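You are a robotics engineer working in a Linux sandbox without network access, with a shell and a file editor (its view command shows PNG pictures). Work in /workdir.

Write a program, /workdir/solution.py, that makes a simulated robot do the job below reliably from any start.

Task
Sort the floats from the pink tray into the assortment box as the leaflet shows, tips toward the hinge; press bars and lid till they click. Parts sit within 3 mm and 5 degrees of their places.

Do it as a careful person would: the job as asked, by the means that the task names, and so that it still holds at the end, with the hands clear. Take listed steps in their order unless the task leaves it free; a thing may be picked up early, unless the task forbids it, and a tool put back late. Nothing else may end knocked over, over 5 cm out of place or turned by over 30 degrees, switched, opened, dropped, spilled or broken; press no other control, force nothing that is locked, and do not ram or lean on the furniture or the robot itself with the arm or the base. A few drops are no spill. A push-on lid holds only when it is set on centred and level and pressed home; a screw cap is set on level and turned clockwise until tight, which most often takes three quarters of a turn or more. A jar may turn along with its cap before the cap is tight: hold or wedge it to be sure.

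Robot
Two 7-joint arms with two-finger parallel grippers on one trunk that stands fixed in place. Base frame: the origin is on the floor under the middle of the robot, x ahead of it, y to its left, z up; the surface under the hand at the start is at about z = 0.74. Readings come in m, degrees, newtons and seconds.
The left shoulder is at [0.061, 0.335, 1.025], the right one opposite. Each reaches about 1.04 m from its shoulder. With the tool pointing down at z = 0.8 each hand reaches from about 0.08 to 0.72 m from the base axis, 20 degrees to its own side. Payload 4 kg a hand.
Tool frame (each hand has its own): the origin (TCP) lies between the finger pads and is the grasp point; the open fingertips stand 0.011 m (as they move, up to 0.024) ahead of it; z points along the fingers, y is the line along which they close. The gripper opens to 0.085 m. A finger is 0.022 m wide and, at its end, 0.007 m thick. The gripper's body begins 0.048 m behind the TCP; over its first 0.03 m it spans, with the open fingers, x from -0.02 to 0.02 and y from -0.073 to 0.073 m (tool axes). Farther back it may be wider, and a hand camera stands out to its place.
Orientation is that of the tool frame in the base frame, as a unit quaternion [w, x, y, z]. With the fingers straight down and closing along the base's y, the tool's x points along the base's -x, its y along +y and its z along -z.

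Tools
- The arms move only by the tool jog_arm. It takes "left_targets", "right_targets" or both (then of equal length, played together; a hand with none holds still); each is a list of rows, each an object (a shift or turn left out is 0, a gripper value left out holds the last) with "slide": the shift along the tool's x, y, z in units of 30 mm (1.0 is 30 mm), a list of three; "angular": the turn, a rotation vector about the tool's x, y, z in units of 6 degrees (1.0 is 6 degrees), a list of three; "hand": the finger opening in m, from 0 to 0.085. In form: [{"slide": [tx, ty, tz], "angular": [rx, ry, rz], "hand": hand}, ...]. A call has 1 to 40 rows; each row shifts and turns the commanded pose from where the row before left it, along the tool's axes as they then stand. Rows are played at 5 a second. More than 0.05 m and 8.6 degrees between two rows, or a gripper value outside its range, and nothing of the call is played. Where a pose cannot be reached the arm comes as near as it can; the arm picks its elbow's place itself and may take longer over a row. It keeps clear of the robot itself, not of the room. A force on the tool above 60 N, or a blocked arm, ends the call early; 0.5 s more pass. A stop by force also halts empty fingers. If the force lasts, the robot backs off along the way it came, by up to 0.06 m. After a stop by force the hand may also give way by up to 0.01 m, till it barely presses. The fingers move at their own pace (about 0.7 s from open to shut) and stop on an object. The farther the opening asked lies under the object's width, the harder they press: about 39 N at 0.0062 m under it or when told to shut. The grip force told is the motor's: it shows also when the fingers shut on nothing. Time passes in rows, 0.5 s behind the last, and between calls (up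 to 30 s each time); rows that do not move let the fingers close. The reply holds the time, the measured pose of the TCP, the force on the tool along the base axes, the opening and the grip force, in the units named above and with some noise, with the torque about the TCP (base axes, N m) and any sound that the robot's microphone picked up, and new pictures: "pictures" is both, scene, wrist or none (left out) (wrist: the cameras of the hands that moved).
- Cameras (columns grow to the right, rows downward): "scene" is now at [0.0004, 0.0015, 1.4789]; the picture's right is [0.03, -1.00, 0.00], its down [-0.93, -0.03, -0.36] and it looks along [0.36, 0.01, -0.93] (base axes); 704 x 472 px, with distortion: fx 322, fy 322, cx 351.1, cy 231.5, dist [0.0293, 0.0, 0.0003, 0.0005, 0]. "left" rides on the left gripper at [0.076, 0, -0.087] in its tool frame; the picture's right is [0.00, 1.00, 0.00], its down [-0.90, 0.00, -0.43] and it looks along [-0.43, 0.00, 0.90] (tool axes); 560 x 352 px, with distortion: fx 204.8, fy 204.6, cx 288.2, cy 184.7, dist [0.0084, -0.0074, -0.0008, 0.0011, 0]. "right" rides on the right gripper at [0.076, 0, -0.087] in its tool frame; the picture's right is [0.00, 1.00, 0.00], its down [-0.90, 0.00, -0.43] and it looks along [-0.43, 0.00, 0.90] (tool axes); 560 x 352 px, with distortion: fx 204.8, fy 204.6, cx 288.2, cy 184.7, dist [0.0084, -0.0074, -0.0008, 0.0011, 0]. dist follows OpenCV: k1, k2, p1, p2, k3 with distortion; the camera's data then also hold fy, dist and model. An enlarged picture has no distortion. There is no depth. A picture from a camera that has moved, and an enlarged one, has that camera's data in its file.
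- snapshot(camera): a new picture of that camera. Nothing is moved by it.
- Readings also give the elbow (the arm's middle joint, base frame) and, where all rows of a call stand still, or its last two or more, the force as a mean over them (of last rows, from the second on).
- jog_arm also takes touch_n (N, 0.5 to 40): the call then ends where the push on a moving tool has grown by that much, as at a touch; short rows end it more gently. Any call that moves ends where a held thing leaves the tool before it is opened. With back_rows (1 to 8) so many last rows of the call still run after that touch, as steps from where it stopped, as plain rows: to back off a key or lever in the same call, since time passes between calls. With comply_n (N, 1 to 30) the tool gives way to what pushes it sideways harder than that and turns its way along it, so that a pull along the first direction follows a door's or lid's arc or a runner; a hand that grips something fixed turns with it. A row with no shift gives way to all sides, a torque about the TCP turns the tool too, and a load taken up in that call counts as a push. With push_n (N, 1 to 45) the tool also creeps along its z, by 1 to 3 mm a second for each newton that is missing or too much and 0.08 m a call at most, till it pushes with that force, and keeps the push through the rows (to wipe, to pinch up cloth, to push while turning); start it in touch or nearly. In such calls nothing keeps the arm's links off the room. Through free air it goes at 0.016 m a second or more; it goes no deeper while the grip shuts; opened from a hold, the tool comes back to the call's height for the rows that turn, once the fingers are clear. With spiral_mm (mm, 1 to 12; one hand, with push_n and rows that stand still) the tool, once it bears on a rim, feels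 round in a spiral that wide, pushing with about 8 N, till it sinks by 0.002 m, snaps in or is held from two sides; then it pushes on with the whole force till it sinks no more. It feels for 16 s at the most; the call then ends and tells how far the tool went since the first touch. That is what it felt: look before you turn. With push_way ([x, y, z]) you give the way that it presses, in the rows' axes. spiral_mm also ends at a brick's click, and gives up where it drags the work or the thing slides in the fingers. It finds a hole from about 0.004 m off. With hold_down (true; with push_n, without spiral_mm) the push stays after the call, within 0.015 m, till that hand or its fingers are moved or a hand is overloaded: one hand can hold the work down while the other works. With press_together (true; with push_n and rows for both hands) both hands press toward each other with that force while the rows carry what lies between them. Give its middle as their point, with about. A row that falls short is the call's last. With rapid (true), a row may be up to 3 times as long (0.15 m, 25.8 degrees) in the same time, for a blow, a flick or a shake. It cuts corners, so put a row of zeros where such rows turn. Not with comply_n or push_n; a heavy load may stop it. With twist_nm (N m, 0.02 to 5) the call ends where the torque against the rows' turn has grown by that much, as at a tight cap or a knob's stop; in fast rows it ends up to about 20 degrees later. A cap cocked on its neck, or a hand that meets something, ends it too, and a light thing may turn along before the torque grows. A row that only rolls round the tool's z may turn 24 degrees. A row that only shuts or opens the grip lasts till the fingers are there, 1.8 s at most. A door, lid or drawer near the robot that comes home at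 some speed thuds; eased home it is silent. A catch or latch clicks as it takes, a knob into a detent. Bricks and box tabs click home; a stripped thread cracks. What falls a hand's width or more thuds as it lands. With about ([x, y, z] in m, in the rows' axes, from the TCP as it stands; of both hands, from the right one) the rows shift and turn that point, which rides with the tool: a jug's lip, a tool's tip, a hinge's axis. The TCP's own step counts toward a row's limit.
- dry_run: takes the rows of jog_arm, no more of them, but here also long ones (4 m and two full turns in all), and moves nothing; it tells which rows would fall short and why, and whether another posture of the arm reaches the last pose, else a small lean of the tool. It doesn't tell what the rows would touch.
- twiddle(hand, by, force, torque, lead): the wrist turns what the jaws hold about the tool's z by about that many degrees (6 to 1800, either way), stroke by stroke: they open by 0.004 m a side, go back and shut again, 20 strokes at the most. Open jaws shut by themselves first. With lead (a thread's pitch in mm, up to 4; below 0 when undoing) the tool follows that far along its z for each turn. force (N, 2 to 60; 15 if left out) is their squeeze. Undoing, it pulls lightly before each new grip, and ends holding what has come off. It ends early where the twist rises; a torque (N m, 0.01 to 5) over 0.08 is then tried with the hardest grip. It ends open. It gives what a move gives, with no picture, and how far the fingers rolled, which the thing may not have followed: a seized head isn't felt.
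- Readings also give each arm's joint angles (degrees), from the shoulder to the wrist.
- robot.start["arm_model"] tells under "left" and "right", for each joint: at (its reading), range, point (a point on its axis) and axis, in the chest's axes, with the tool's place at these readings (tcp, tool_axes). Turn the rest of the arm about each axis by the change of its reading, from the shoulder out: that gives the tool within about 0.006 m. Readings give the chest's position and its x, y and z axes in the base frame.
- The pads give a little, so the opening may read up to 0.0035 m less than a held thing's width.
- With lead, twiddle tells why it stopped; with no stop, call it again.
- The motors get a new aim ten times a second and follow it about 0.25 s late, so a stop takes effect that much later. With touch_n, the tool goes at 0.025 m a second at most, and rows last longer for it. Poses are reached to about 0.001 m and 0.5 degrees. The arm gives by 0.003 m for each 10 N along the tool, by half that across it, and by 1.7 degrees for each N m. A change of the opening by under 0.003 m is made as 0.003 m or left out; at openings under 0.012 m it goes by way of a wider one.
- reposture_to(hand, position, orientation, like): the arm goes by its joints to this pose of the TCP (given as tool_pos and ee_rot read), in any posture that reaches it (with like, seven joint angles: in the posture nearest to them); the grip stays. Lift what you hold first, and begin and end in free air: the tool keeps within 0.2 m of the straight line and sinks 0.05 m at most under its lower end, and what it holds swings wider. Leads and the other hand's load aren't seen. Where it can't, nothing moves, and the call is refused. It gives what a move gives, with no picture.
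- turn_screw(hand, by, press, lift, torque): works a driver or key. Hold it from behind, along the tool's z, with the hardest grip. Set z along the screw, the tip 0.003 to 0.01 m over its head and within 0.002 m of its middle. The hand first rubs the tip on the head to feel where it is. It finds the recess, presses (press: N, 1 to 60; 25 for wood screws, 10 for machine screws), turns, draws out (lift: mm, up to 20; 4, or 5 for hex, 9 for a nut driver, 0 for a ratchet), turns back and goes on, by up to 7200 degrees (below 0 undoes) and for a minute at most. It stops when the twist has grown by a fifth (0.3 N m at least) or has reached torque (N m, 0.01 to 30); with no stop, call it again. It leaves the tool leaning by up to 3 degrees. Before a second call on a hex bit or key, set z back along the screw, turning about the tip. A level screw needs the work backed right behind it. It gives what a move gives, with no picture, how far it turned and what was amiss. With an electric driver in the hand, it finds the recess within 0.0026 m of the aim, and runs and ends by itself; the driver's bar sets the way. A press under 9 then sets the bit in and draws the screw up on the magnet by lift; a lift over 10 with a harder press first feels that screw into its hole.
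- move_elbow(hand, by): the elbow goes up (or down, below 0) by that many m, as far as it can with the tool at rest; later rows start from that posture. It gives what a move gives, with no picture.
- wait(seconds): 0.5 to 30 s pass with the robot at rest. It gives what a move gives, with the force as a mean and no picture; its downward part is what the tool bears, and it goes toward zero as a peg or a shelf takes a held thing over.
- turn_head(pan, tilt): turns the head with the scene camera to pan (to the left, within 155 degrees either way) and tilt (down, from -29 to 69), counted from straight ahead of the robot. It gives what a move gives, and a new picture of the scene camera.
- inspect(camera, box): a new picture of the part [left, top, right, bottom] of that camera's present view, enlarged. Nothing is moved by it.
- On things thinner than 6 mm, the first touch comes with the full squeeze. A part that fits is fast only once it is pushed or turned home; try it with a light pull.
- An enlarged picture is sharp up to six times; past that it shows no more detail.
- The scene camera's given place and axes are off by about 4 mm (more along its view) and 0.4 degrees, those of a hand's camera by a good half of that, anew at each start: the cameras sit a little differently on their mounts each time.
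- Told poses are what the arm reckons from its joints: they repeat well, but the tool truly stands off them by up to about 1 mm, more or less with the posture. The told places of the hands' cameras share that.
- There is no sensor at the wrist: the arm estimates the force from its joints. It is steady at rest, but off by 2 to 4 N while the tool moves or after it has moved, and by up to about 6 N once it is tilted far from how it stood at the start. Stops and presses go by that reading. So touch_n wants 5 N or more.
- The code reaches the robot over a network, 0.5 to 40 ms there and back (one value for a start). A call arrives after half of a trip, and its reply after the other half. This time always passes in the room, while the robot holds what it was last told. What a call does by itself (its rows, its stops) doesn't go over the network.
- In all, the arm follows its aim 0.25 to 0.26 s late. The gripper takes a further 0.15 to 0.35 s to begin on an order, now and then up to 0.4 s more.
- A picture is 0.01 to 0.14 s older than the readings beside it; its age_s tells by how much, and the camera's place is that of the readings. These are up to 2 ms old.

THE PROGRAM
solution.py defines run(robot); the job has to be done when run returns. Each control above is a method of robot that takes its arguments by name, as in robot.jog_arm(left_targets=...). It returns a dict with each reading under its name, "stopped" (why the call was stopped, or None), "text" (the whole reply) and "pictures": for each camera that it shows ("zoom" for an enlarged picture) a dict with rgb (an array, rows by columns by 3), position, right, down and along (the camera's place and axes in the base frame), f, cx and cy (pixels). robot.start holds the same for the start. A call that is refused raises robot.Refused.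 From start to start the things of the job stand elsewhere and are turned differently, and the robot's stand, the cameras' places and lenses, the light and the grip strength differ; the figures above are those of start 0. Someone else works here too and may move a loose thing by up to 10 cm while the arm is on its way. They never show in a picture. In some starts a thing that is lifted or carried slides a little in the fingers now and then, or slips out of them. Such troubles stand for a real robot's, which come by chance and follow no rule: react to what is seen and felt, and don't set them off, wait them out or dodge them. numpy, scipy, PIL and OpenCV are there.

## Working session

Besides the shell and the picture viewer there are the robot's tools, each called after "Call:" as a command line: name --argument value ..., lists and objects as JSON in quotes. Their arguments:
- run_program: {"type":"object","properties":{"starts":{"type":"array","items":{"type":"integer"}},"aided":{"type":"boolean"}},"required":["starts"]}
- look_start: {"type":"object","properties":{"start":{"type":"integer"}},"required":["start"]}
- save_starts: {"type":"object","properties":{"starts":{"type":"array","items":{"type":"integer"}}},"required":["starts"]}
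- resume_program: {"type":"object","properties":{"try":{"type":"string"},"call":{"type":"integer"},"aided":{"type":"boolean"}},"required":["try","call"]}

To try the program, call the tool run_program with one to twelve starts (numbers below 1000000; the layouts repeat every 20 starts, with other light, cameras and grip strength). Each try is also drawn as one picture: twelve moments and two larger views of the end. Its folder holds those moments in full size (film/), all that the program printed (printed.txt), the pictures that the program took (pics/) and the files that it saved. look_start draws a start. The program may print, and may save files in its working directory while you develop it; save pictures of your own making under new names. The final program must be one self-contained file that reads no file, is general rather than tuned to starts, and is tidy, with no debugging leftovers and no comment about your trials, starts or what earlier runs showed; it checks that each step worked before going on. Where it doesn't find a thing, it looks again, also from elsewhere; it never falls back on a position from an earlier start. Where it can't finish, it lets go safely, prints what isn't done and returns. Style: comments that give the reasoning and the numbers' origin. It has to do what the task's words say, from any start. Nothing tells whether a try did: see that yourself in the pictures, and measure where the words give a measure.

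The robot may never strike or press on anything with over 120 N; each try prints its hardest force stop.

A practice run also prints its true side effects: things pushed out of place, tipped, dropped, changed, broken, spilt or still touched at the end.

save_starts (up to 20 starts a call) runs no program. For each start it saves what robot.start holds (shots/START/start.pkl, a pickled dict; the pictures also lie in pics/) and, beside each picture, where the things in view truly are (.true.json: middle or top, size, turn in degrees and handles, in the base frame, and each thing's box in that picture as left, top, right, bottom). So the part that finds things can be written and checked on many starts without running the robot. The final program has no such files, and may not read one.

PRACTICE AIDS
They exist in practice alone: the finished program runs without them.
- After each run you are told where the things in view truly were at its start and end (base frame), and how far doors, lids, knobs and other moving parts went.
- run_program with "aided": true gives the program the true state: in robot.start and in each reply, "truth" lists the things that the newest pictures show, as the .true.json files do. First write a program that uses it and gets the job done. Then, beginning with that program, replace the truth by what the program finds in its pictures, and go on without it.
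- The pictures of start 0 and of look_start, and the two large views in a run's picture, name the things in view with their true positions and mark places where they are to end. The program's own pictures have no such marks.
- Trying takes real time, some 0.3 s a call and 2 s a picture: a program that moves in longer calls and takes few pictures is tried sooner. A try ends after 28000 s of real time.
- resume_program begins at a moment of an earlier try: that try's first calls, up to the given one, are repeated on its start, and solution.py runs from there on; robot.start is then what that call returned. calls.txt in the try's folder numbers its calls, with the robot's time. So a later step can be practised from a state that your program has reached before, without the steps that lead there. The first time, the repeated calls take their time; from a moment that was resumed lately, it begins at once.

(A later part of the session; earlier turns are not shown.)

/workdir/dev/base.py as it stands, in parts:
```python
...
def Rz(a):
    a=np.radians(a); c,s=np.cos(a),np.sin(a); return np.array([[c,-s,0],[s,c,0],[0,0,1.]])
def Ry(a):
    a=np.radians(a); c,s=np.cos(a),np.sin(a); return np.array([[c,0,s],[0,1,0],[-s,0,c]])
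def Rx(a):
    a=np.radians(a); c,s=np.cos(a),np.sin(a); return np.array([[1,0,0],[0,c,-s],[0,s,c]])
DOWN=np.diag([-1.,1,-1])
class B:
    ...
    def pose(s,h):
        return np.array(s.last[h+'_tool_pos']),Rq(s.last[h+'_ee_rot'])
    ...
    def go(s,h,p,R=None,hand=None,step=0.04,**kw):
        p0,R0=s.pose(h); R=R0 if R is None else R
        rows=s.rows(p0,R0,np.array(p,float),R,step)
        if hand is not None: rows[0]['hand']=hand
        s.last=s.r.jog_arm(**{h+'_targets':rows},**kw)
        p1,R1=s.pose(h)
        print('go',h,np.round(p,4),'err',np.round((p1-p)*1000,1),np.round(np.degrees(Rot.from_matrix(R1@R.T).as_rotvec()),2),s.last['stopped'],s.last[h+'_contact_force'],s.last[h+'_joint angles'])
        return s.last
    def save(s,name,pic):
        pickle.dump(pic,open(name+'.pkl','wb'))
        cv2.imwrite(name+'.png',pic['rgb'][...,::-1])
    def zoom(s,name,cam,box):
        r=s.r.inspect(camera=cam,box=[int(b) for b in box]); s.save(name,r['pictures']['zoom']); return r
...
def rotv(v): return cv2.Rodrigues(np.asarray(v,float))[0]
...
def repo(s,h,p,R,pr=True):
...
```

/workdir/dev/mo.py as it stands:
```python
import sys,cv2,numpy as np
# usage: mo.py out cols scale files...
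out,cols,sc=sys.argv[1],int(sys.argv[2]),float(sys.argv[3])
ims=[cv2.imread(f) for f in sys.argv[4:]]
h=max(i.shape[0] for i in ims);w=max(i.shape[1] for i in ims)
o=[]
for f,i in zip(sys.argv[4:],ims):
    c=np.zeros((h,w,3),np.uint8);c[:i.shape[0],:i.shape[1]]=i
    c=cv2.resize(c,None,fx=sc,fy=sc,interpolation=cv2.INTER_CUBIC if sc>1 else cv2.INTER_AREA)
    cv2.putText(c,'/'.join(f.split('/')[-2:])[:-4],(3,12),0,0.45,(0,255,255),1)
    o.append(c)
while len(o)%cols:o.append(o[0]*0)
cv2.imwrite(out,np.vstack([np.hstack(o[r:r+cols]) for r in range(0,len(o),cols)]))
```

```bash
cd /workdir; head -42 runs/005*/printed.txt | cut -c1-260
```

```text
repo left [0.3  0.55 1.05] dt 2.9 err [-0.2  0.1  0. ] [-0.21  0.15 -0.04] None [ -43.    3.    0.  103.   -0.   74. -117.] [-36.9, 3.1, 6.2, 102.7, -0.3, 74.4, -116.7]
repo right [0.383 0.094 0.95 ] dt 1.6 err [0.3 0.8 0.3] [ 0.   -0.11  0.  ] None [ 53.  35.   0.  76.  -0.  69. 127.] [52.8, 34.7, 0.3, 76.0, -0.1, 69.2, 127.5]
  after wait [ 0.1  0.  -0.2]
go right [0.3831 0.094  0.8846] err [-0.1  0.2  0.6] [-0.23  0.11 -0.11] None [1.0, 0.2, -1.0] [52.2, 38.7, -0.6, 81.7, 0.5, 59.8, 127.0]
  after wait [-0.3  0.   0.4]
dict_keys(['stopped', 'text', 'taken', 'pictures']) taken
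dict_keys(['stopped', 'text', '1.74 times; it has an f, cx and cy of its own', 'pictures']) 1.74 times; it has an f, cx and cy of its own
go right [0.3831 0.094  0.95  ] err [ 0.1 -0.3  0.3] [ 0.    0.   -0.11] None [0.2, 0.5, -0.7] [52.6, 34.6, 0.1, 76.2, -0.1, 69.2, 127.5]
repo right [0.38  0.089 0.95 ] dt 3.8 err [0.  0.4 0.1] [ 0.   0.  -0.1] None [52. 34.  0. 78. -0. 69. 68.] [51.8, 33.9, -1.3, 77.4, 0.8, 68.7, 66.8]
  after wait [0.1 0.4 0.1]
go right [0.3801 0.0887 0.8846] err [ 0.1 -0.   0.5] [ 0.   0.  -0.1] None [1.6, -0.2, -1.2] [51.4, 37.9, -1.8, 83.3, 1.3, 58.9, 66.4]
  after wait [-0.1 -0.2  0.3]
go right [0.3801 0.0887 0.95  ] err [ 0.1 -0.  -0.6] [ 0.04 -0.16 -0.1 ] None [0.5, -0.3, -1.6] [51.0, 33.9, -2.5, 77.7, 1.5, 68.4, 66.3]
repo right [0.38  0.099 0.95 ] dt 3.8 err [-0.2 -0.2  0.1] [0.14 0.21 0.  ] None [53. 35.  0. 76. -0. 69.  7.] [52.6, 34.9, -0.6, 75.7, 0.1, 69.4, 6.8]
  after wait [-0.2 -0.2  0.2]
go right [0.3798 0.0988 0.9229] err [ 0.  -0.1 -0.2] [-0.4  -0.23  0.1 ] None [1.2, 0.3, 0.0] [53.1, 36.5, -0.4, 78.2, 0.8, 65.5, 6.2]
  after wait [-0.2  0.1  0. ]
go right [0.3798 0.0988 0.95  ] err [0.2 0.8 0.1] [0.3  0.17 0.1 ] None [1.0, -1.2, -0.8] [52.5, 34.9, -0.9, 75.6, 0.2, 69.4, 6.8]
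repo right [0.377 0.015 0.95 ] dt 4.9 err [-0.2 -0.2 -0.1] [ 0.16  0.   -0.  ] None [ 31.  18.   0. 113. -42.  40.  89.] [28.5, 18.5, -2.8, 112.7, -40.6, 39.8, 88.8]
  after wait [-0.1 -0.1 -0.1]
go right [0.377  0.0152 0.8722] err [-0.6 -0.5  0.4] [-0.26  0.06  0.1 ] None [0.6, 1.0, -2.3] [24.2, 27.5, -9.0, 118.0, -50.2, 27.6, 102.1]
  after wait [-0.5 -0.5  0.4]
go right [0.377  0.0152 0.95  ] err [ 0.1 -0.6  0.3] [-0.26 -0.1   0.06] None [0.4, 1.5, -2.9] [28.1, 18.4, -3.6, 112.5, -39.6, 39.6, 87.6]
repo right [0.456 0.094 0.95 ] dt 4.7 err [-0.1 -0.3  0.2] [0.03 0.13 0.11] None [ 37.  65.   0.  23. -20. 116. 138.] [37.0, 65.1, -2.6, 22.2, -17.7, 115.9, 137.0]
  after wait [-0.2 -0.2 -0.1]
go right [0.4558 0.094  0.8722] err [-0.  1.  1.] [ 0.05  0.02 -0.25] None [1.4, 0.9, -2.0] [36.8, 66.3, -2.8, 33.5, -16.1, 103.7, 140.7]
  after wait [0.4 0.7 0.6]
go right [0.4558 0.094  0.95  ] err [ 0.4 -0.4 -0.2] [ 0.03 -0.45  0.11] None [1.6, 1.2, -1.4] [36.8, 64.4, -3.9, 23.5, -16.3, 114.8, 137.0]
repo right [0.442 0.094 0.95 ] dt 1.0 err [ 0.2 -0.2  0.2] [ 0.03 -0.2   0.11] None [ 38.  62.   0.  30. -19. 112. 138.] [37.3, 61.5, -4.2, 30.0, -16.1, 111.3, 137.3]
  after wait [ 0.2 -0.2 -0.1]
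go right [0.4423 0.094  0.8137] err [-0.6 -0.4 -0.1] [ 0.05  0.13 -0.25] None [1.7, 1.8, -1.0] [37.6, 67.3, -1.7, 42.6, -16.7, 94.2, 143.5]
  after wait [-0.5 -0.3  0.3]
go right [0.4423 0.094  0.95  ] err [0.4 0.  0. ] [0.17 0.13 0.19] None [2.7, 2.5, -2.1] [37.3, 61.8, -3.9, 29.4, -16.6, 111.7, 137.4]
repo right [0.401 0.094 0.95 ] dt 2.9 err [ 0.2 -0.4 -0.3] [0.   0.   0.23] None [ 51.  36.   0.  74.  -0.  70. 129.] [49.6, 36.2, -2.5, 73.5, 1.6, 70.4, 128.0]
  after wait [ 0.4 -0.4 -0.5]
go right [0.4006 0.094  0.8272] err [-0.7  0.7  0. ] [-0.11 -0.11 -0.34] None [0.2, -0.3, -0.2] [49.3, 44.3, -3.5, 82.9, 3.2, 52.8, 125.9]
  after wait [-0.7  0.7  0.3]
go right [0.4006 0.094  0.95  ] err [ 0.7 -0.2  0.1] [ 0.   -0.11  0.11] None [0.4, 0.7, -1.5] [48.8, 36.2, -4.0, 73.4, 2.6, 70.4, 127.2]
repo right [0.408 0.035 0.95 ] dt 2.5 err [ 0.2 -0.2  0.1] [-0.08 -0.02  0.02] None [ 11.  32. -30.  93. -13.  53. 154.] [9.8, 32.4, -31.8, 93.1, -12.0, 52.5, 152.7]
  after wait [0.1 0.2 0.2]
go right [0.4078 0.0351 0.8683] err [-0.5  0.4 -0.7] [-0.07 -0.04  0.13] None [0.9, 2.1, -1.9] [10.2, 40.0, -31.5, 98.9, -10.0, 40.3, 155.3]
  after wait [-0.2  0.1 -0.5]
```

```bash
cd /workdir; grep -E "no ik|refused" runs/005*/printed.txt | cut -c1-250; d=runs/005_start0; python3 dev/mo.py pics/a.png 4 0.7 $d/right*z.png
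```

```text
no ik [np.float64(0.4077696810256211), np.float64(0.1529002195038605), 0.95]
no ik [np.float64(0.377), np.float64(0.17284229315577826), 0.95]
no ik [np.float64(0.47393008914558976), np.float64(0.094), np.float64(0.9501103369069444)]
```

View /workdir/pics/a.png

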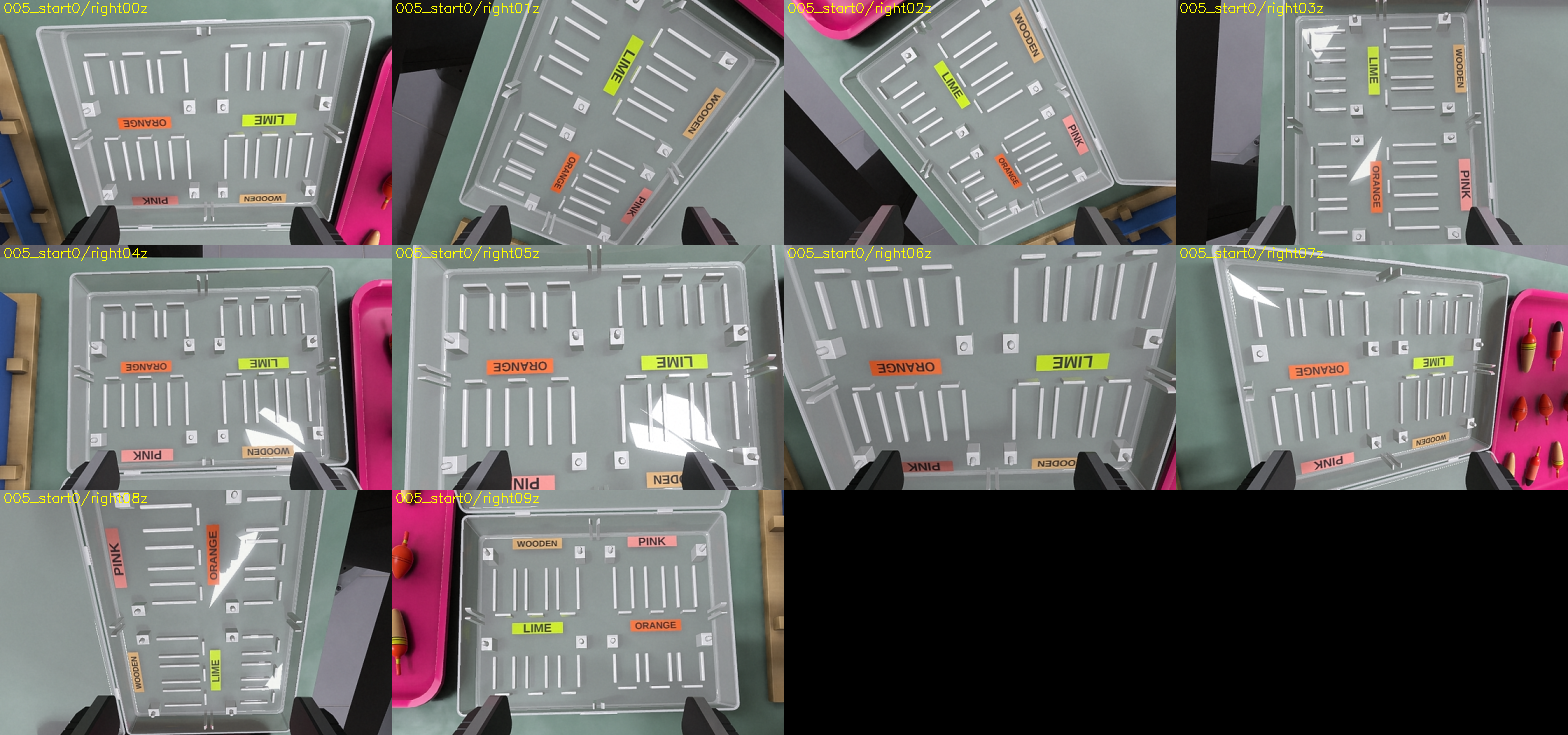

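```bash
cd /workdir; cat > dev/vis.py <<'E'
import numpy as np, cv2, pickle, glob
from scipy.spatial.transform import Rotation as Rot
from scipy.optimize import least_squares
from scipy.ndimage import map_coordinates, gaussian_filter1d
from base import Rz,Ry,Rx,rotv,DOWN
np.set_printoptions(suppress=True,precision=3,linewidth=170)
class Cam:
    def __init__(s,pic):
        s.pic=pic; s.rgb=pic['rgb']; s.p=np.array(pic['position'],float)
        R=np.array([pic['right'],pic['down'],pic['along']],float).T
        u,_,v=np.linalg.svd(R); s.R=u@v
        s.fx=pic['f']; s.fy=pic.get('fy',pic['f']); s.c=np.array([pic['cx'],pic['cy']]); s.dist=np.array(pic.get('dist',np.zeros(5)),float)
    def corr(s,e):
        import copy; c=copy.copy(s); c.p=s.p+s.R@e[:3]; c.R=s.R@rotv(e[3:6]); return c
    def proj(s,P):
        Q=(np.asarray(P)-s.p)@s.R; x=Q[...,0]/Q[...,2]; y=Q[...,1]/Q[...,2]
        k1,k2,p1,p2,k3=s.dist; r=x*x+y*y; g=1+r*(k1+r*(k2+r*k3))
        return np.stack([s.fx*(x*g+2*p1*x*y+p2*(r+2*x*x)),s.fy*(y*g+p1*(r+2*y*y)+2*p2*x*y)],-1)+s.c
    def sample(s,P,img=None):
        uv=s.proj(P).astype(np.float32)
        return cv2.remap(s.rgb if img is None else img,uv[...,0],uv[...,1],cv2.INTER_CUBIC)
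def ortho(c,T,z,x0,x1,y0,y1,res):
    X,Y=np.meshgrid(np.arange(x0,x1,res),np.arange(y1,y0,-res))
    P=np.stack([X,Y,X*0+z],-1)/1000@T[1].T+T[0]
    return c.sample(P)
def grid(im,x0,x1,y0,y1,res,st=10):
    im=im.copy()
    for x in range(int(np.ceil(x0/st))*st,int(x1),st):
        for y in range(int(np.ceil(y0/st))*st,int(y1),st):
            cv2.circle(im,(int(round((x-x0)/res)),int(round((y1-y)/res))),1,(0,0,255),-1)
        cv2.putText(im,str(x),(int((x-x0)/res)-10,10),0,0.35,(255,0,0),1)
    for y in range(int(np.ceil(y0/st))*st,int(y1),st): cv2.putText(im,str(y),(0,int((y1-y)/res)+4),0,0.35,(255,0,0),1)
    return im
def load(f): return Cam(pickle.load(open(f,'rb')))
E
cd dev; python3 -c "
from vis import *
c=load('../runs/005_start0/right09z.pkl')
T=(np.array([0.377,0.094,0.74]),Rz(-88))
a=(-130,130,-100,100,0.2)
cv2.imwrite('../pics/a.png',grid(ortho(c,T,2,*a),*a)[...,::-1])
"
```

```text
(no output)
```

View /workdir/pics/a.png

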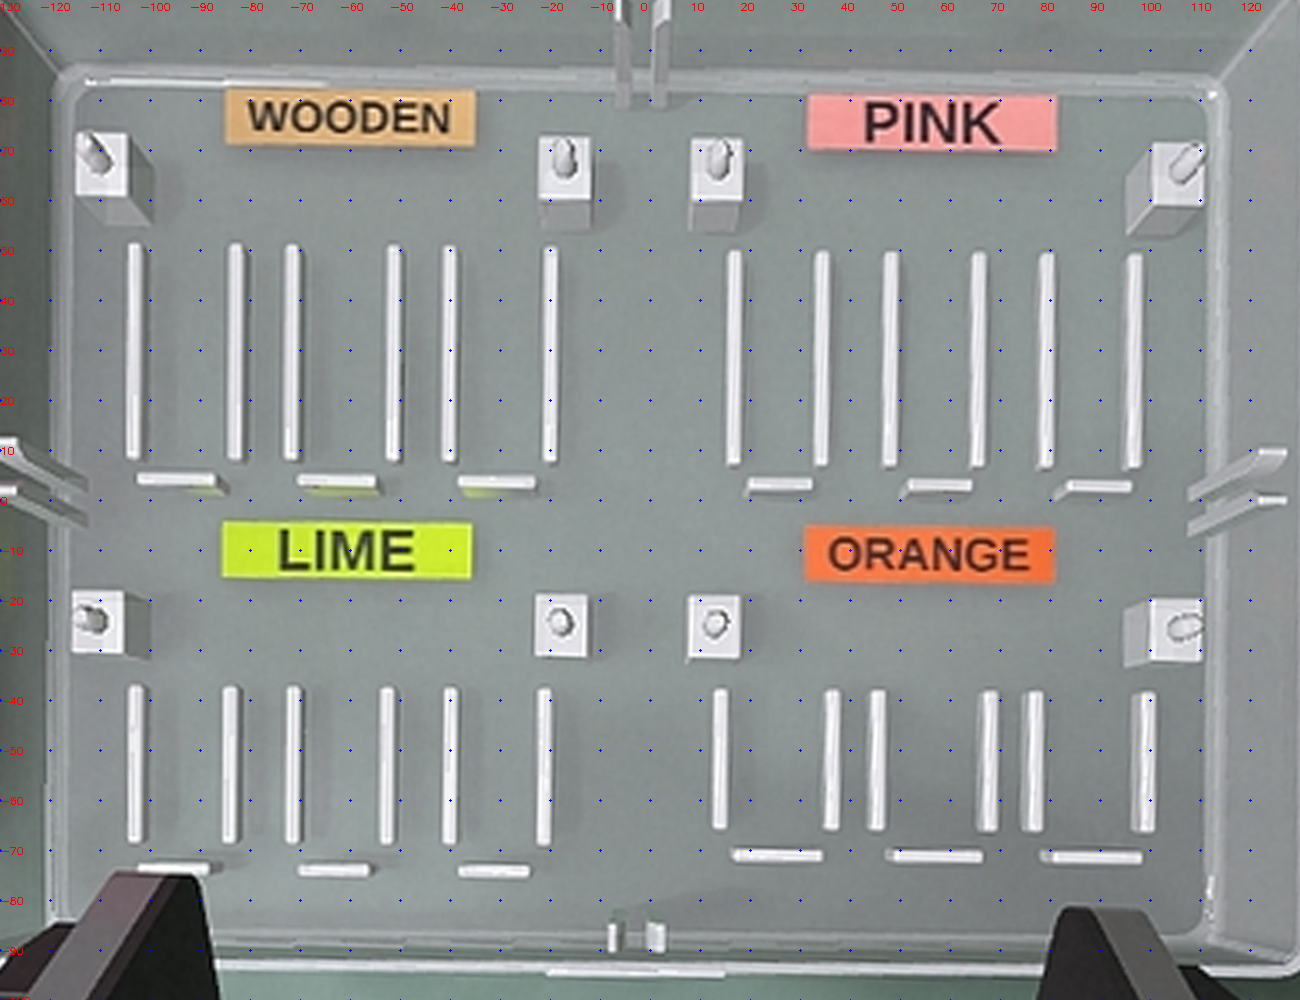

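```bash
cd /workdir/dev; cat > ba.py <<'E'
from vis import *
LAB=np.array([[-58.25,77.5],[58.25,77.5],[-58.25,-9],[58.25,-9]])/1000
pts=[];nrm=[];lid=[]
for i,c in enumerate(LAB):
    for s in (-1,1):
        for x in np.linspace(-.022,.022,12): pts.append([c[0]+x,c[1]+s*.0055,0]);nrm.append([0,s,0]);lid.append(i)
        for y in np.linspace(-.003,.003,5): pts.append([c[0]+s*.025,c[1]+y,0]);nrm.append([s,0,0]);lid.append(i)
pts=np.array(pts);nrm=np.array(nrm,float);lid=np.array(lid)
def chroma(rgb):
    f=rgb.astype(np.float32); return f.max(2)-f.min(2)
def edges(c,T,w):
    t=np.linspace(-w,w,41)
    P=(pts[:,None]+nrm[:,None]*t[None,:,None])@T[1].T+T[0]
    pr=c.sample(P,chroma(c.rgb))
    g=-gaussian_filter1d(pr,2,axis=1,order=1)
    k=g[:,1:-1].argmax(1)+1; i=np.arange(len(k))
    a,b,d=g[i,k-1],g[i,k],g[i,k+1]
    o=t[k]+(t[1]-t[0])*np.clip(0.5*(a-d)/(a-2*b+d-1e-9),-1,1)
    ok=(pr[:,:20].max(1)-pr[:,-3:].mean(1)>35)&(k>3)&(k<37)&(c.sample(P)[:,-1].max(1)>90)
    return ok,c.proj((pts+nrm*o[:,None])@T[1].T+T[0])
def resid(c,T,ok,uv,grow=0,off=None):
    p=pts+nrm*grow
    if off is not None: p=p+off[lid]
    a=c.proj(p@T[1].T+T[0]); tg=c.proj((p+np.cross(nrm,[0,0,1e-3]))@T[1].T+T[0])-a
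    n=np.c_[-tg[:,1],tg[:,0]]/np.linalg.norm(tg,axis=1)[:,None]
    return (((uv-a)*n).sum(1)*205/c.fx)[ok]
def TT(x): return (x[:3],Rz(x[3]))
x0=np.array([.377,.094,.7425,-88.4])
if __name__=='__main__':
  good={}
  for h in ('right','left'):
    for kind in 'sz':
        fs=sorted(glob.glob(f'../runs/005_start0/{h}*{kind}.pkl'));obs=[]
        for f in fs:
            c=load(f);x=x0.copy()
            for w in (.006,.004,.0025,.0025):
                ok,uv=edges(c,TT(x),w)
                x=least_squares(lambda x:resid(c,TT(x),ok,uv),x,loss='cauchy',f_scale=0.3,x_scale=[1e-3]*3+[.5]).x
            obs.append((c,ok,uv))
        def F(v): return np.concatenate([resid(c.corr(v[4:10]),TT(v),ok,uv,v[10]) for c,ok,uv in obs])
        s=least_squares(F,np.r_[x0,np.zeros(7)],loss='soft_l1',f_scale=0.3,x_scale='jac');v=s.x
        print(h,kind,'box',v[:3]*1000,v[3],'cam mm',v[4:7]*1000,'deg',np.degrees(v[7:10]),'grow',v[10]*1000,'res',np.median(abs(s.fun)))
        for f,(c,ok,uv) in zip(fs,obs):
            c=c.corr(v[4:10])
            s=least_squares(lambda x:resid(c,TT(x),ok,uv,x[4]),np.r_[v[:4],0],loss='cauchy',f_scale=0.15,x_scale='jac')
            s2=least_squares(lambda x:resid(c,(x[:3],Rz(x[3])@Rx(x[5])@Ry(x[6])),ok,uv,x[4]),np.r_[v[:4],0,0,0],loss='cauchy',f_scale=0.15,x_scale='jac')
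            if kind=='z' or h=='right': print('   ',ok.sum(),(s.x[:3]-v[:3])*1000,'%.2f res %.3f'%(s.x[3]-v[3],np.median(abs(s.fun))),'tilt',s2.x[5:],'%.3f'%np.median(abs(s2.fun)))
            good[f]=(c,TT(s.x))
  pickle.dump(good,open('good.pkl','wb'))
E
python3 ba.py
```

```text
right s box [378.196  95.134 742.188] -88.01426086390136 cam mm [ 1.014 -1.242  0.031] deg [ 0.219  0.098 -0.456] grow 0.14531786473143793 res 0.2330901402430959
    136 [ 0.033  0.226 -0.126] -0.00 res 0.204 tilt [0.188 0.043] 0.198
    136 [ 0.047  0.044 -0.257] -0.01 res 0.197 tilt [0.23  0.091] 0.184
    136 [ 0.183 -0.115 -0.269] 0.01 res 0.228 tilt [-0.429  0.577] 0.221
    135 [ 0.106 -0.593 -0.038] 0.07 res 0.181 tilt [ 0.35  -0.334] 0.193
    135 [ 0.127 -0.149  0.904] -0.16 res 0.166 tilt [0.17  0.122] 0.171
    105 [-0.12  -0.133 -0.187] 0.03 res 0.178 tilt [1.237 0.07 ] 0.130
    118 [ 0.2    0.187 -0.152] -0.00 res 0.240 tilt [ 0.215 -0.143] 0.199
    136 [-0.261 -0.208  0.291] 0.09 res 0.225 tilt [0.548 0.049] 0.217
    136 [0.153 0.15  0.02 ] 0.01 res 0.183 tilt [0.702 0.081] 0.148
    136 [-0.179  0.092  0.067] 0.07 res 0.188 tilt [0.369 0.382] 0.165
right z box [378.153  95.135 742.193] -87.89103296054759 cam mm [ 1.032 -1.583  0.317] deg [ 0.198  0.05  -0.585] grow -0.010916928169464046 res 0.12358223300112314
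    136 [-0.102  0.12   0.195] 0.02 res 0.066 tilt [ 0.232 -0.112] 0.054
    136 [ 0.034  0.085 -0.138] -0.05 res 0.068 tilt [0.077 0.092] 0.074
    136 [ 0.246 -0.011 -0.021] -0.05 res 0.086 tilt [0.041 0.335] 0.082
    134 [ 0.049 -0.257  0.022] 0.03 res 0.079 tilt [ 0.234 -0.122] 0.064
    136 [-0.105 -0.158  0.006] 0.00 res 0.079 tilt [-0.392 -0.048] 0.073
    92 [-0.214 -0.25  -0.451] 0.02 res 0.051 tilt [ 0.37  -0.033] 0.049
    117 [ 0.156  0.173 -0.1  ] 0.01 res 0.054 tilt [ 0.181 -0.067] 0.047
    136 [-0.152 -0.054  0.238] 0.00 res 0.073 tilt [ 0.132 -0.169] 0.062
    136 [ 0.074 -0.091  0.21 ] -0.03 res 0.078 tilt [0.344 0.096] 0.065
    136 [-0.196  0.311 -0.042] 0.06 res 0.072 tilt [0.27  0.094] 0.057
left s box [376.997  94.985 743.396] -88.14004901199829 cam mm [0.324 0.06  2.784] deg [-0.088 -0.253  0.162] grow 0.20568533295501995 res 0.25634763835287244
left z box [376.969  94.977 743.366] -88.1888591396384 cam mm [ 0.376 -0.027  3.038] deg [-0.043 -0.331  0.212] grow 0.03790552276174482 res 0.138915527797035
    136 [ 0.284 -0.021 -0.081] -0.01 res 0.078 tilt [0.189 0.095] 0.078
    136 [-0.087  0.062 -0.058] -0.00 res 0.087 tilt [0.316 0.078] 0.079
    133 [0.143 0.219 0.374] 0.05 res 0.100 tilt [-0.026 -0.015] 0.097
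    135 [0.126 0.007 0.343] 0.02 res 0.071 tilt [-0.038 -0.024] 0.069
    136 [ 0.095 -0.264  0.212] -0.02 res 0.076 tilt [-0.091 -0.033] 0.079
    98 [ 0.013 -0.102  0.04 ] -0.03 res 0.052 tilt [0.314 0.039] 0.057
    118 [ 0.104  0.066 -0.328] -0.03 res 0.064 tilt [0.152 0.11 ] 0.064
    135 [ 0.087  0.1   -0.223] 0.00 res 0.083 tilt [0.036 0.061] 0.085
    131 [-0.325 -0.193  0.337] 0.02 res 0.071 tilt [0.132 0.074] 0.072
    136 [-0.367 -0.034  0.181] 0.02 res 0.056 tilt [0.147 0.197] 0.059
    136 [ 0.035  0.218 -0.01 ] 0.01 res 0.078 tilt [0.365 0.002] 0.064
    135 [-0.035  0.528 -0.175] -0.02 res 0.081 tilt [0.233 0.097] 0.070
    136 [ 0.119 -0.428  0.357] -0.04 res 0.104 tilt [-0.408  0.196] 0.102
```

```bash
cd /workdir/dev; cat > t1.py <<'E'
from ba import *
good=pickle.load(open('good.pkl','rb'))
fs=[f for f in good if f.endswith('z.pkl')]
# label offsets
A=[];
obs=[]
for f in fs:
    c,T=good[f]; ok,uv=edges(c,T,.0025); obs.append((c,T,ok,uv))
def F(v):
    off=np.array([[-v[0],v[1],0],[v[0],v[1],0],[0,0,0],[0,0,0]])
    return np.concatenate([resid(c,(T[0]+w[:3],T[1]@Rz(w[3])),ok,uv,v[2],off) for (c,T,ok,uv),w in zip(obs,v[3:].reshape(-1,4))])
s=least_squares(F,np.zeros(3+4*len(obs)),loss='cauchy',f_scale=.15,x_scale='jac');print(s.x[:3]*1000,np.median(abs(s.fun)))
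c,T=good['../runs/005_start0/right00s.pkl']
a=cv2.resize(c.rgb[130:230,160:400],None,fx=6,fy=6,interpolation=0)
cv2.imwrite('../pics/a.png',a[...,::-1])
# focus stack
out=[]
for z in (3,4,5,6,11,12,13,14,18,19,20,21):
    a=(-42,-5,-42,12,0.12)
    st=np.array([ortho(good[f][0],good[f][1],z,*a) for f in fs]).astype(np.float32)
    m=grid(st.mean(0).astype(np.uint8),*a);cv2.putText(m,'z%d'%z,(20,40),0,1,(255,255,0),2);out.append(m)
cv2.imwrite('../pics/b.png',np.vstack([np.hstack(out[i:i+4]) for i in (0,4,8)])[...,::-1])
E
python3 t1.py
```

```text
[0.058 0.227 0.024] 0.07000871814662114
```

View /workdir/pics/a.png

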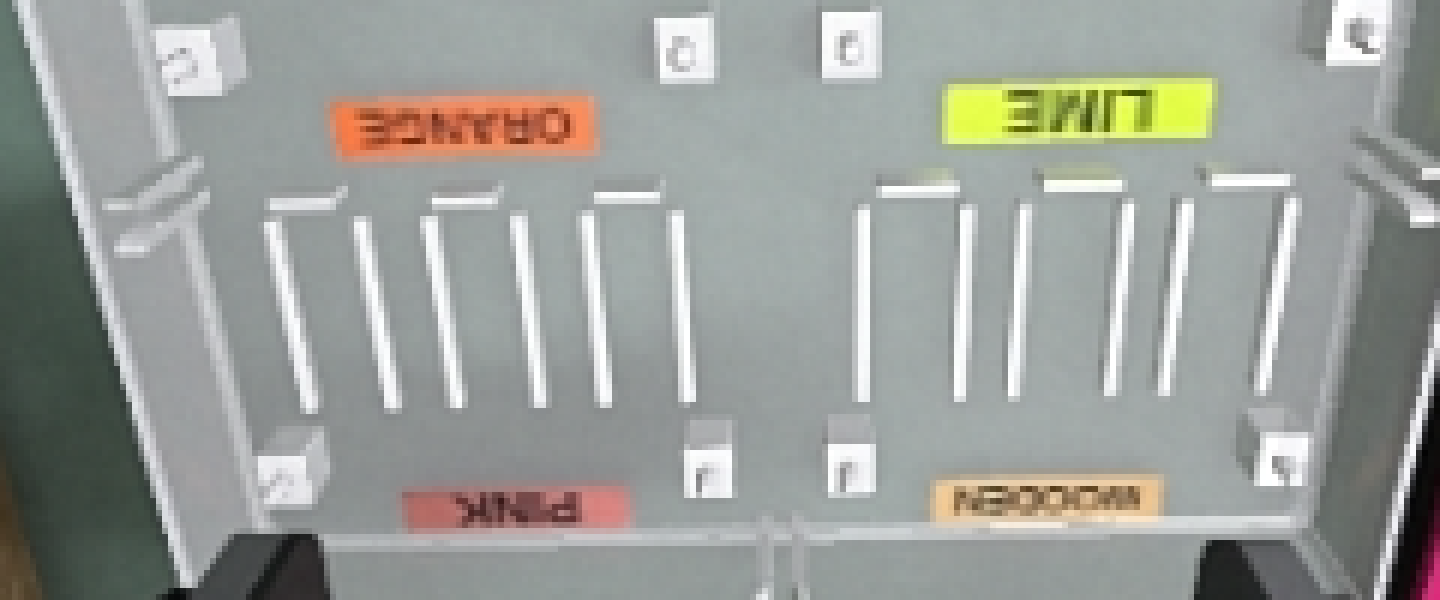

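View /workdir/pics/b.png

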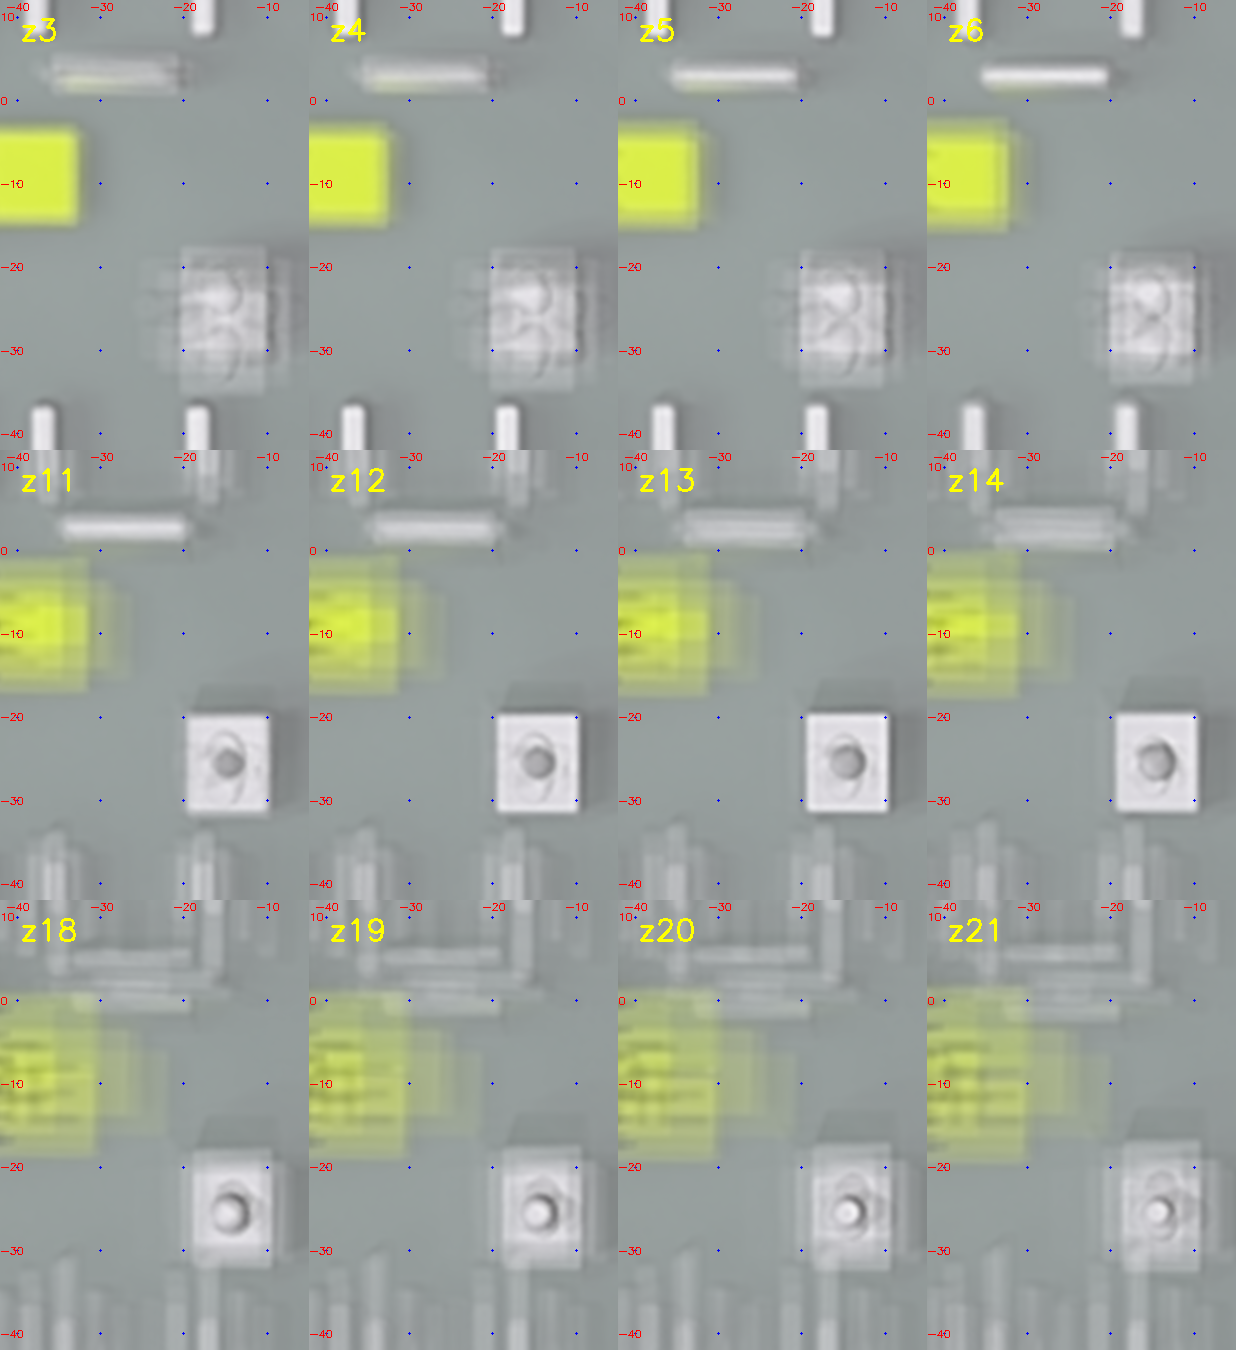

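```bash
cd /workdir/dev; cat > t2.py <<'E'
from ba import *
good=pickle.load(open('good.pkl','rb'))
fs=[f for f in good if f.endswith('z.pkl')]
def stack(z,a):
    st=[]
    for f in fs:
        o=ortho(good[f][0],good[f][1],z,*a).astype(np.float32).min(2)
        if o.min()>60 and (o>253).mean()<.2: st.append(o)
    return np.array(st)
def sharp(m): 
    gy,gx=np.gradient(cv2.GaussianBlur(m,(0,0),1)); return ((gx**2+gy**2)**1.5).mean()
def ed(pr,x):
    g=gaussian_filter1d(pr,1.5,order=1); return x[g.argmax()],x[g.argmin()]
for x,y in [(-102,62),(-14.5,62),(14.5,62),(102,62),(-102,-25.5),(-14.5,-25.5),(14.5,-25.5),(102,-25.5)]:
    a=(x-7,x+7,y-9,y+9,0.05)
    zs=np.arange(9,18,.25); z=zs[np.argmax([sharp(stack(z,a[:4]+(.15,)).mean(0)) for z in zs])]
    m=stack(z,a).mean(0)
    ex=ed(m[80:120].mean(0)+m[240:280].mean(0),np.arange(a[0],a[1],.05)); ey=ed(m[:,50:80].mean(1)+m[:,200:230].mean(1),np.arange(a[3],a[2],-.05))
    print('post z',z,'x %.2f w %.2f y %.2f w %.2f'%(np.mean(ex),np.ptp(ex),np.mean(ey),np.ptp(ey)))
for z,nm in ((3.5,'a'),):
    a=(-120,120,-90,90,0.16)
    m=np.median([ortho(good[f][0],good[f][1],z,*a) for f in fs],0).astype(np.uint8)
    from scipy.signal import find_peaks
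    xs=np.arange(a[0],a[1],a[4]);ys=np.arange(a[3],a[2],-a[4])
    for y in (30,-52):
        pr=gaussian_filter1d(m[abs(ys-y)<10].mean((0,2)),5); k=find_peaks(pr,prominence=30)[0]; print(y,xs[k])
        for kk in (k[2],k[8]):
            s=abs(ys-y)<(24 if y>0 else 17.5); print('   len',ed(m[s,kk-3:kk+4].mean((1,2)),ys[s]))
    m=np.median([ortho(good[f][0],good[f][1],8,*a) for f in fs],0).astype(np.uint8)
    for x in (-58,58):
        pr=gaussian_filter1d(m[:,abs(xs-x)<4].min(2).mean(1),4); k=find_peaks(pr,prominence=30)[0]; print('stop',x,ys[k])
out=[]
for (x,y) in ((-113,0),(113,0),(0,83),(0,-83)):
  row=[]
  for z in (18,21,24,27,31):
    a=(x-12,x+12,y-12,y+12,0.08)
    m=stack(z,a).mean(0); m=np.clip((m-110)*2.2,0,255).astype(np.uint8)
    m=grid(np.dstack([m]*3),*a,st=2)[:299,:299];cv2.putText(m,'z%d'%z,(20,40),0,1,(255,255,0),2);row.append(m)
  out.append(np.hstack(row))
cv2.imwrite('../pics/b.png',np.vstack(out)[...,::-1])
E
python3 t2.py
```

```text
post z 13.0 x -102.08 w 9.65 y 61.05 w 11.70
post z 13.0 x -14.55 w 9.70 y 61.03 w 11.75
post z 13.0 x 14.32 w 9.75 y 61.03 w 11.75
post z 12.75 x 101.90 w 9.80 y 61.08 w 11.75
post z 13.25 x -101.95 w 9.70 y -25.45 w 11.70
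post z 13.0 x -14.52 w 9.75 y -25.50 w 11.70
post z 12.75 x 14.35 w 9.80 y -25.50 w 11.70
post z 13.0 x 101.80 w 9.80 y -25.48 w 11.65
30 [-99.84 -79.84 -68.64 -48.8  -37.76 -17.76  18.4   35.68  49.28  66.56  80.16  97.28]
   len (np.float64(50.16000000000085), np.float64(7.92000000000175))
   len (np.float64(49.840000000000856), np.float64(7.760000000001753))
-52 [-98.72 -80.32 -67.84 -49.28 -36.96 -18.4   16.32  38.24  47.2   69.28  78.24 100.32]
   len (np.float64(-36.879999999997295), np.float64(-67.43999999999664))
   len (np.float64(-36.879999999997295), np.float64(-64.39999999999671))
stop -58 [ 81.36   2.8  -65.2  -72.56]
stop 58 [  2.8  -26.32 -69.04]
```

View /workdir/pics/b.png

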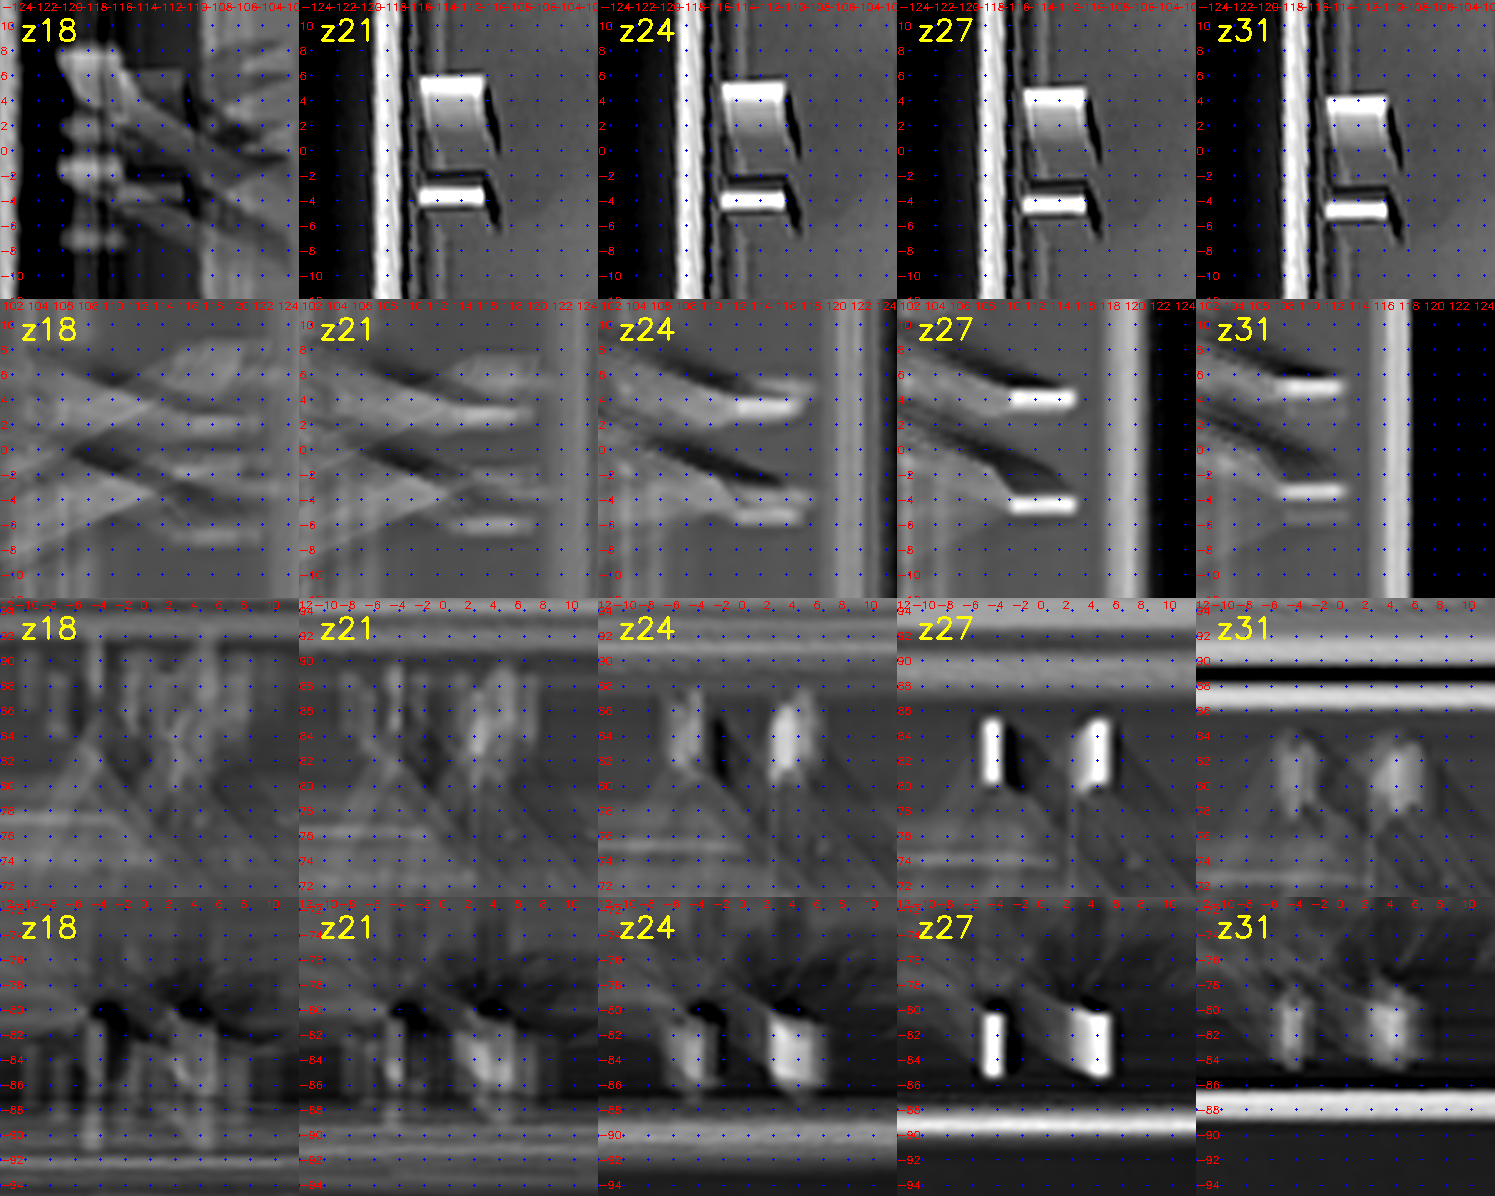

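```bash
cd /workdir; df -h . | tail -1; cat dev/base.py > solution.py; cat >> solution.py <<'E'
def run(robot):
    b=B(robot); h='right'
    b.repo('left',[0.3,0.55,1.05],Rz(-20)@DOWN,False)
    P=np.array([0.45,-0.36,0.9])
    b.repo(h,P,DOWN)
    def jog(rows,tag,**kw):
        t=b.last['t']
        b.last=robot.jog_arm(right_targets=rows,**kw); p,R=b.pose(h)
        print(tag,'dt %.1f'%(b.last['t']-t),np.round((p-P)*1000,1),np.round(np.degrees(Rot.from_matrix(R@DOWN.T).as_rotvec()),2),b.last['stopped'],b.last[h+'_contact_force'],b.last[h+'_width'],b.last[h+'_finger_force'])
    for i in range(3):
        jog([dict(slide=[0,1.3,0])]*2,'out'); jog([dict(slide=[0,-1.3,0])]*2,'back'); jog([{}]*2,'still')
    for i in range(6): jog([dict(slide=[0.01,0,0])],'x-.3')
    for i in range(4): jog([dict(slide=[-0.01,0,0])],'x+.3')
    for i in range(4): jog([dict(angular=[0,0,0.03])],'yaw-.18')
    jog([dict(angular=[0,0,-0.12])],'yaw')
    for w in (0.06,0.04,0.025,0.017,0.012,0.007,0.0):
        jog([dict(hand=w)],'w%g'%w)
        b.zoom('f%d'%(w*1000),h,[150,120,430,296])
        p,_=b.pose(h); d=p[2]-0.775
        jog([dict(slide=[0,0,d/4/.03])]*4,'down')
        jog([dict(slide=[0,0,0.001/.03])]*25,'touch',touch_n=6)
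        if w==0: print(b.last['text'])
        jog([{}]*3,'still')
        jog([dict(slide=[0,0,-0.02/.03])],'up20')
    b.go(h,[0.33,-0.3,0.95],DOWN)
    b.go(h,[0.28,-0.25,0.86],DOWN); b.zoom('bars',h,[120,20,440,221])
    b.go(h,[0.33,-0.3,1.0],DOWN)
    # side views of the gripper by the scene camera
    robot.turn_head(pan=0,tilt=55)
    for n,R in (('g1',Ry(-35)@Rx(90)@DOWN),('g2',Ry(-35)@Rx(90)@Rz(-90)@DOWN)):
        if b.repo(h,[0.32,0.08,1.05],R):
            for w in (0.085,0.02):
                jog([dict(hand=w)],'w')
                r=robot.inspect(camera='scene',box=[250,140,510,314]); pic=r['pictures']['zoom']; pic['tool']=b.pose(h); b.save(n+'_%d'%(w*1000),pic)
    print(' '*2000)
E
```

```text
/dev/vda        252G  1.6G   80G   2% /
```

Call:
run_program --starts '[11]'

```text
start 11: the program ran to its end; ended at 118 s after 83 calls; force stops 0; side effects: none; picture: runs/006_start11/film.png
truly, at the start (base frame, m): assortment box middle [0.326, 0.073, 0.757], turned -84.0 degrees; big wooden float middle [0.475, 0.281, 0.751], turned -8.0 degrees; big wooden float middle [0.477, 0.391, 0.751], turned 12.0 degrees; big wooden float middle [0.302, 0.284, 0.751], turned -170.0 degrees; big pink float middle [0.475, 0.336, 0.75], turned 169.0 degrees; big pink float middle [0.478, 0.446, 0.75], turned -8.0 degrees; big pink float middle [0.304, 0.339, 0.75], turned 6.0 degrees; big lime float middle [0.392, 0.447, 0.751], turned 176.0 degrees; big lime float middle [0.305, 0.394, 0.751], turned 177.0 degrees; big lime float middle [0.305, 0.449, 0.751], turned -17.0 degrees; big orange float middle [0.389, 0.392, 0.753], turned -4.0 degrees; big orange float middle [0.387, 0.283, 0.753], turned -14.0 degrees; big orange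 float middle [0.404, 0.336, 0.753], turned 40.0 degrees; long divider middle [0.372, -0.095, 0.761], turned 0.0 degrees; short divider middle [0.372, -0.135, 0.761], turned 0.0 degrees; keeper bar middle [0.309, -0.323, 0.746], turned 158.0 degrees
truly, at the end (base frame, m): assortment box middle [0.326, 0.073, 0.757], turned -84.0 degrees; big wooden float middle [0.475, 0.281, 0.751], turned -8.0 degrees; big wooden float middle [0.477, 0.391, 0.751], turned 12.0 degrees; big wooden float middle [0.302, 0.284, 0.751], turned -170.0 degrees; big pink float middle [0.475, 0.336, 0.75], turned 169.0 degrees; big pink float middle [0.478, 0.446, 0.75], turned -8.0 degrees; big pink float middle [0.304, 0.339, 0.75], turned 6.0 degrees; big lime float middle [0.392, 0.447, 0.751], turned 176.0 degrees; big lime float middle [0.305, 0.394, 0.751], turned 177.0 degrees; big lime float middle [0.305, 0.449, 0.751], turned -17.0 degrees; big orange float middle [0.389, 0.392, 0.753], turned -4.0 degrees; big orange float middle [0.387, 0.283, 0.753], turned -14.0 degrees; big orange float middle [0.404, 0.336, 0.753], turned 40.0 degrees; long divider middle [0.372, -0.095, 0.761], turned 0.0 degrees; short divider middle [0.372, -0.135, 0.761], turned 0.0 degrees; keeper bar middle [0.309, -0.323, 0.746], turned 158.0 degrees
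0.3  150.1] [ 87.04 -27.34  27.34] None [1.6, 2.2, 0.5] 0.0853 0.1
w dt 1.6 [-129.8  440.3  150.1] [ 87.04 -27.34  27.34] None [1.6, 2.2, 0.5] 0.02 0.1
repo right [0.32 0.08 1.05] dt 5.3 err [ 0.1 -0.1 -0.2] [-0.15 -0.09 -0.11] None [  21.   37.    0.  138. -111.   88. -150.] [19.0, 36.4, -2.5, 138.3, -110.9, 86.6, -149.3]
w dt 1.7 [-129.9  439.9  149.8] [ 82.34  42.68 -42.94] None [1.4, 0.9, 1.3] 0.0853 0.0
w dt 1.4 [-129.9  439.9  149.8] [ 82.34  42.68 -42.94] None [1.4, 0.8, 1.3] 0.0205 0.0
```

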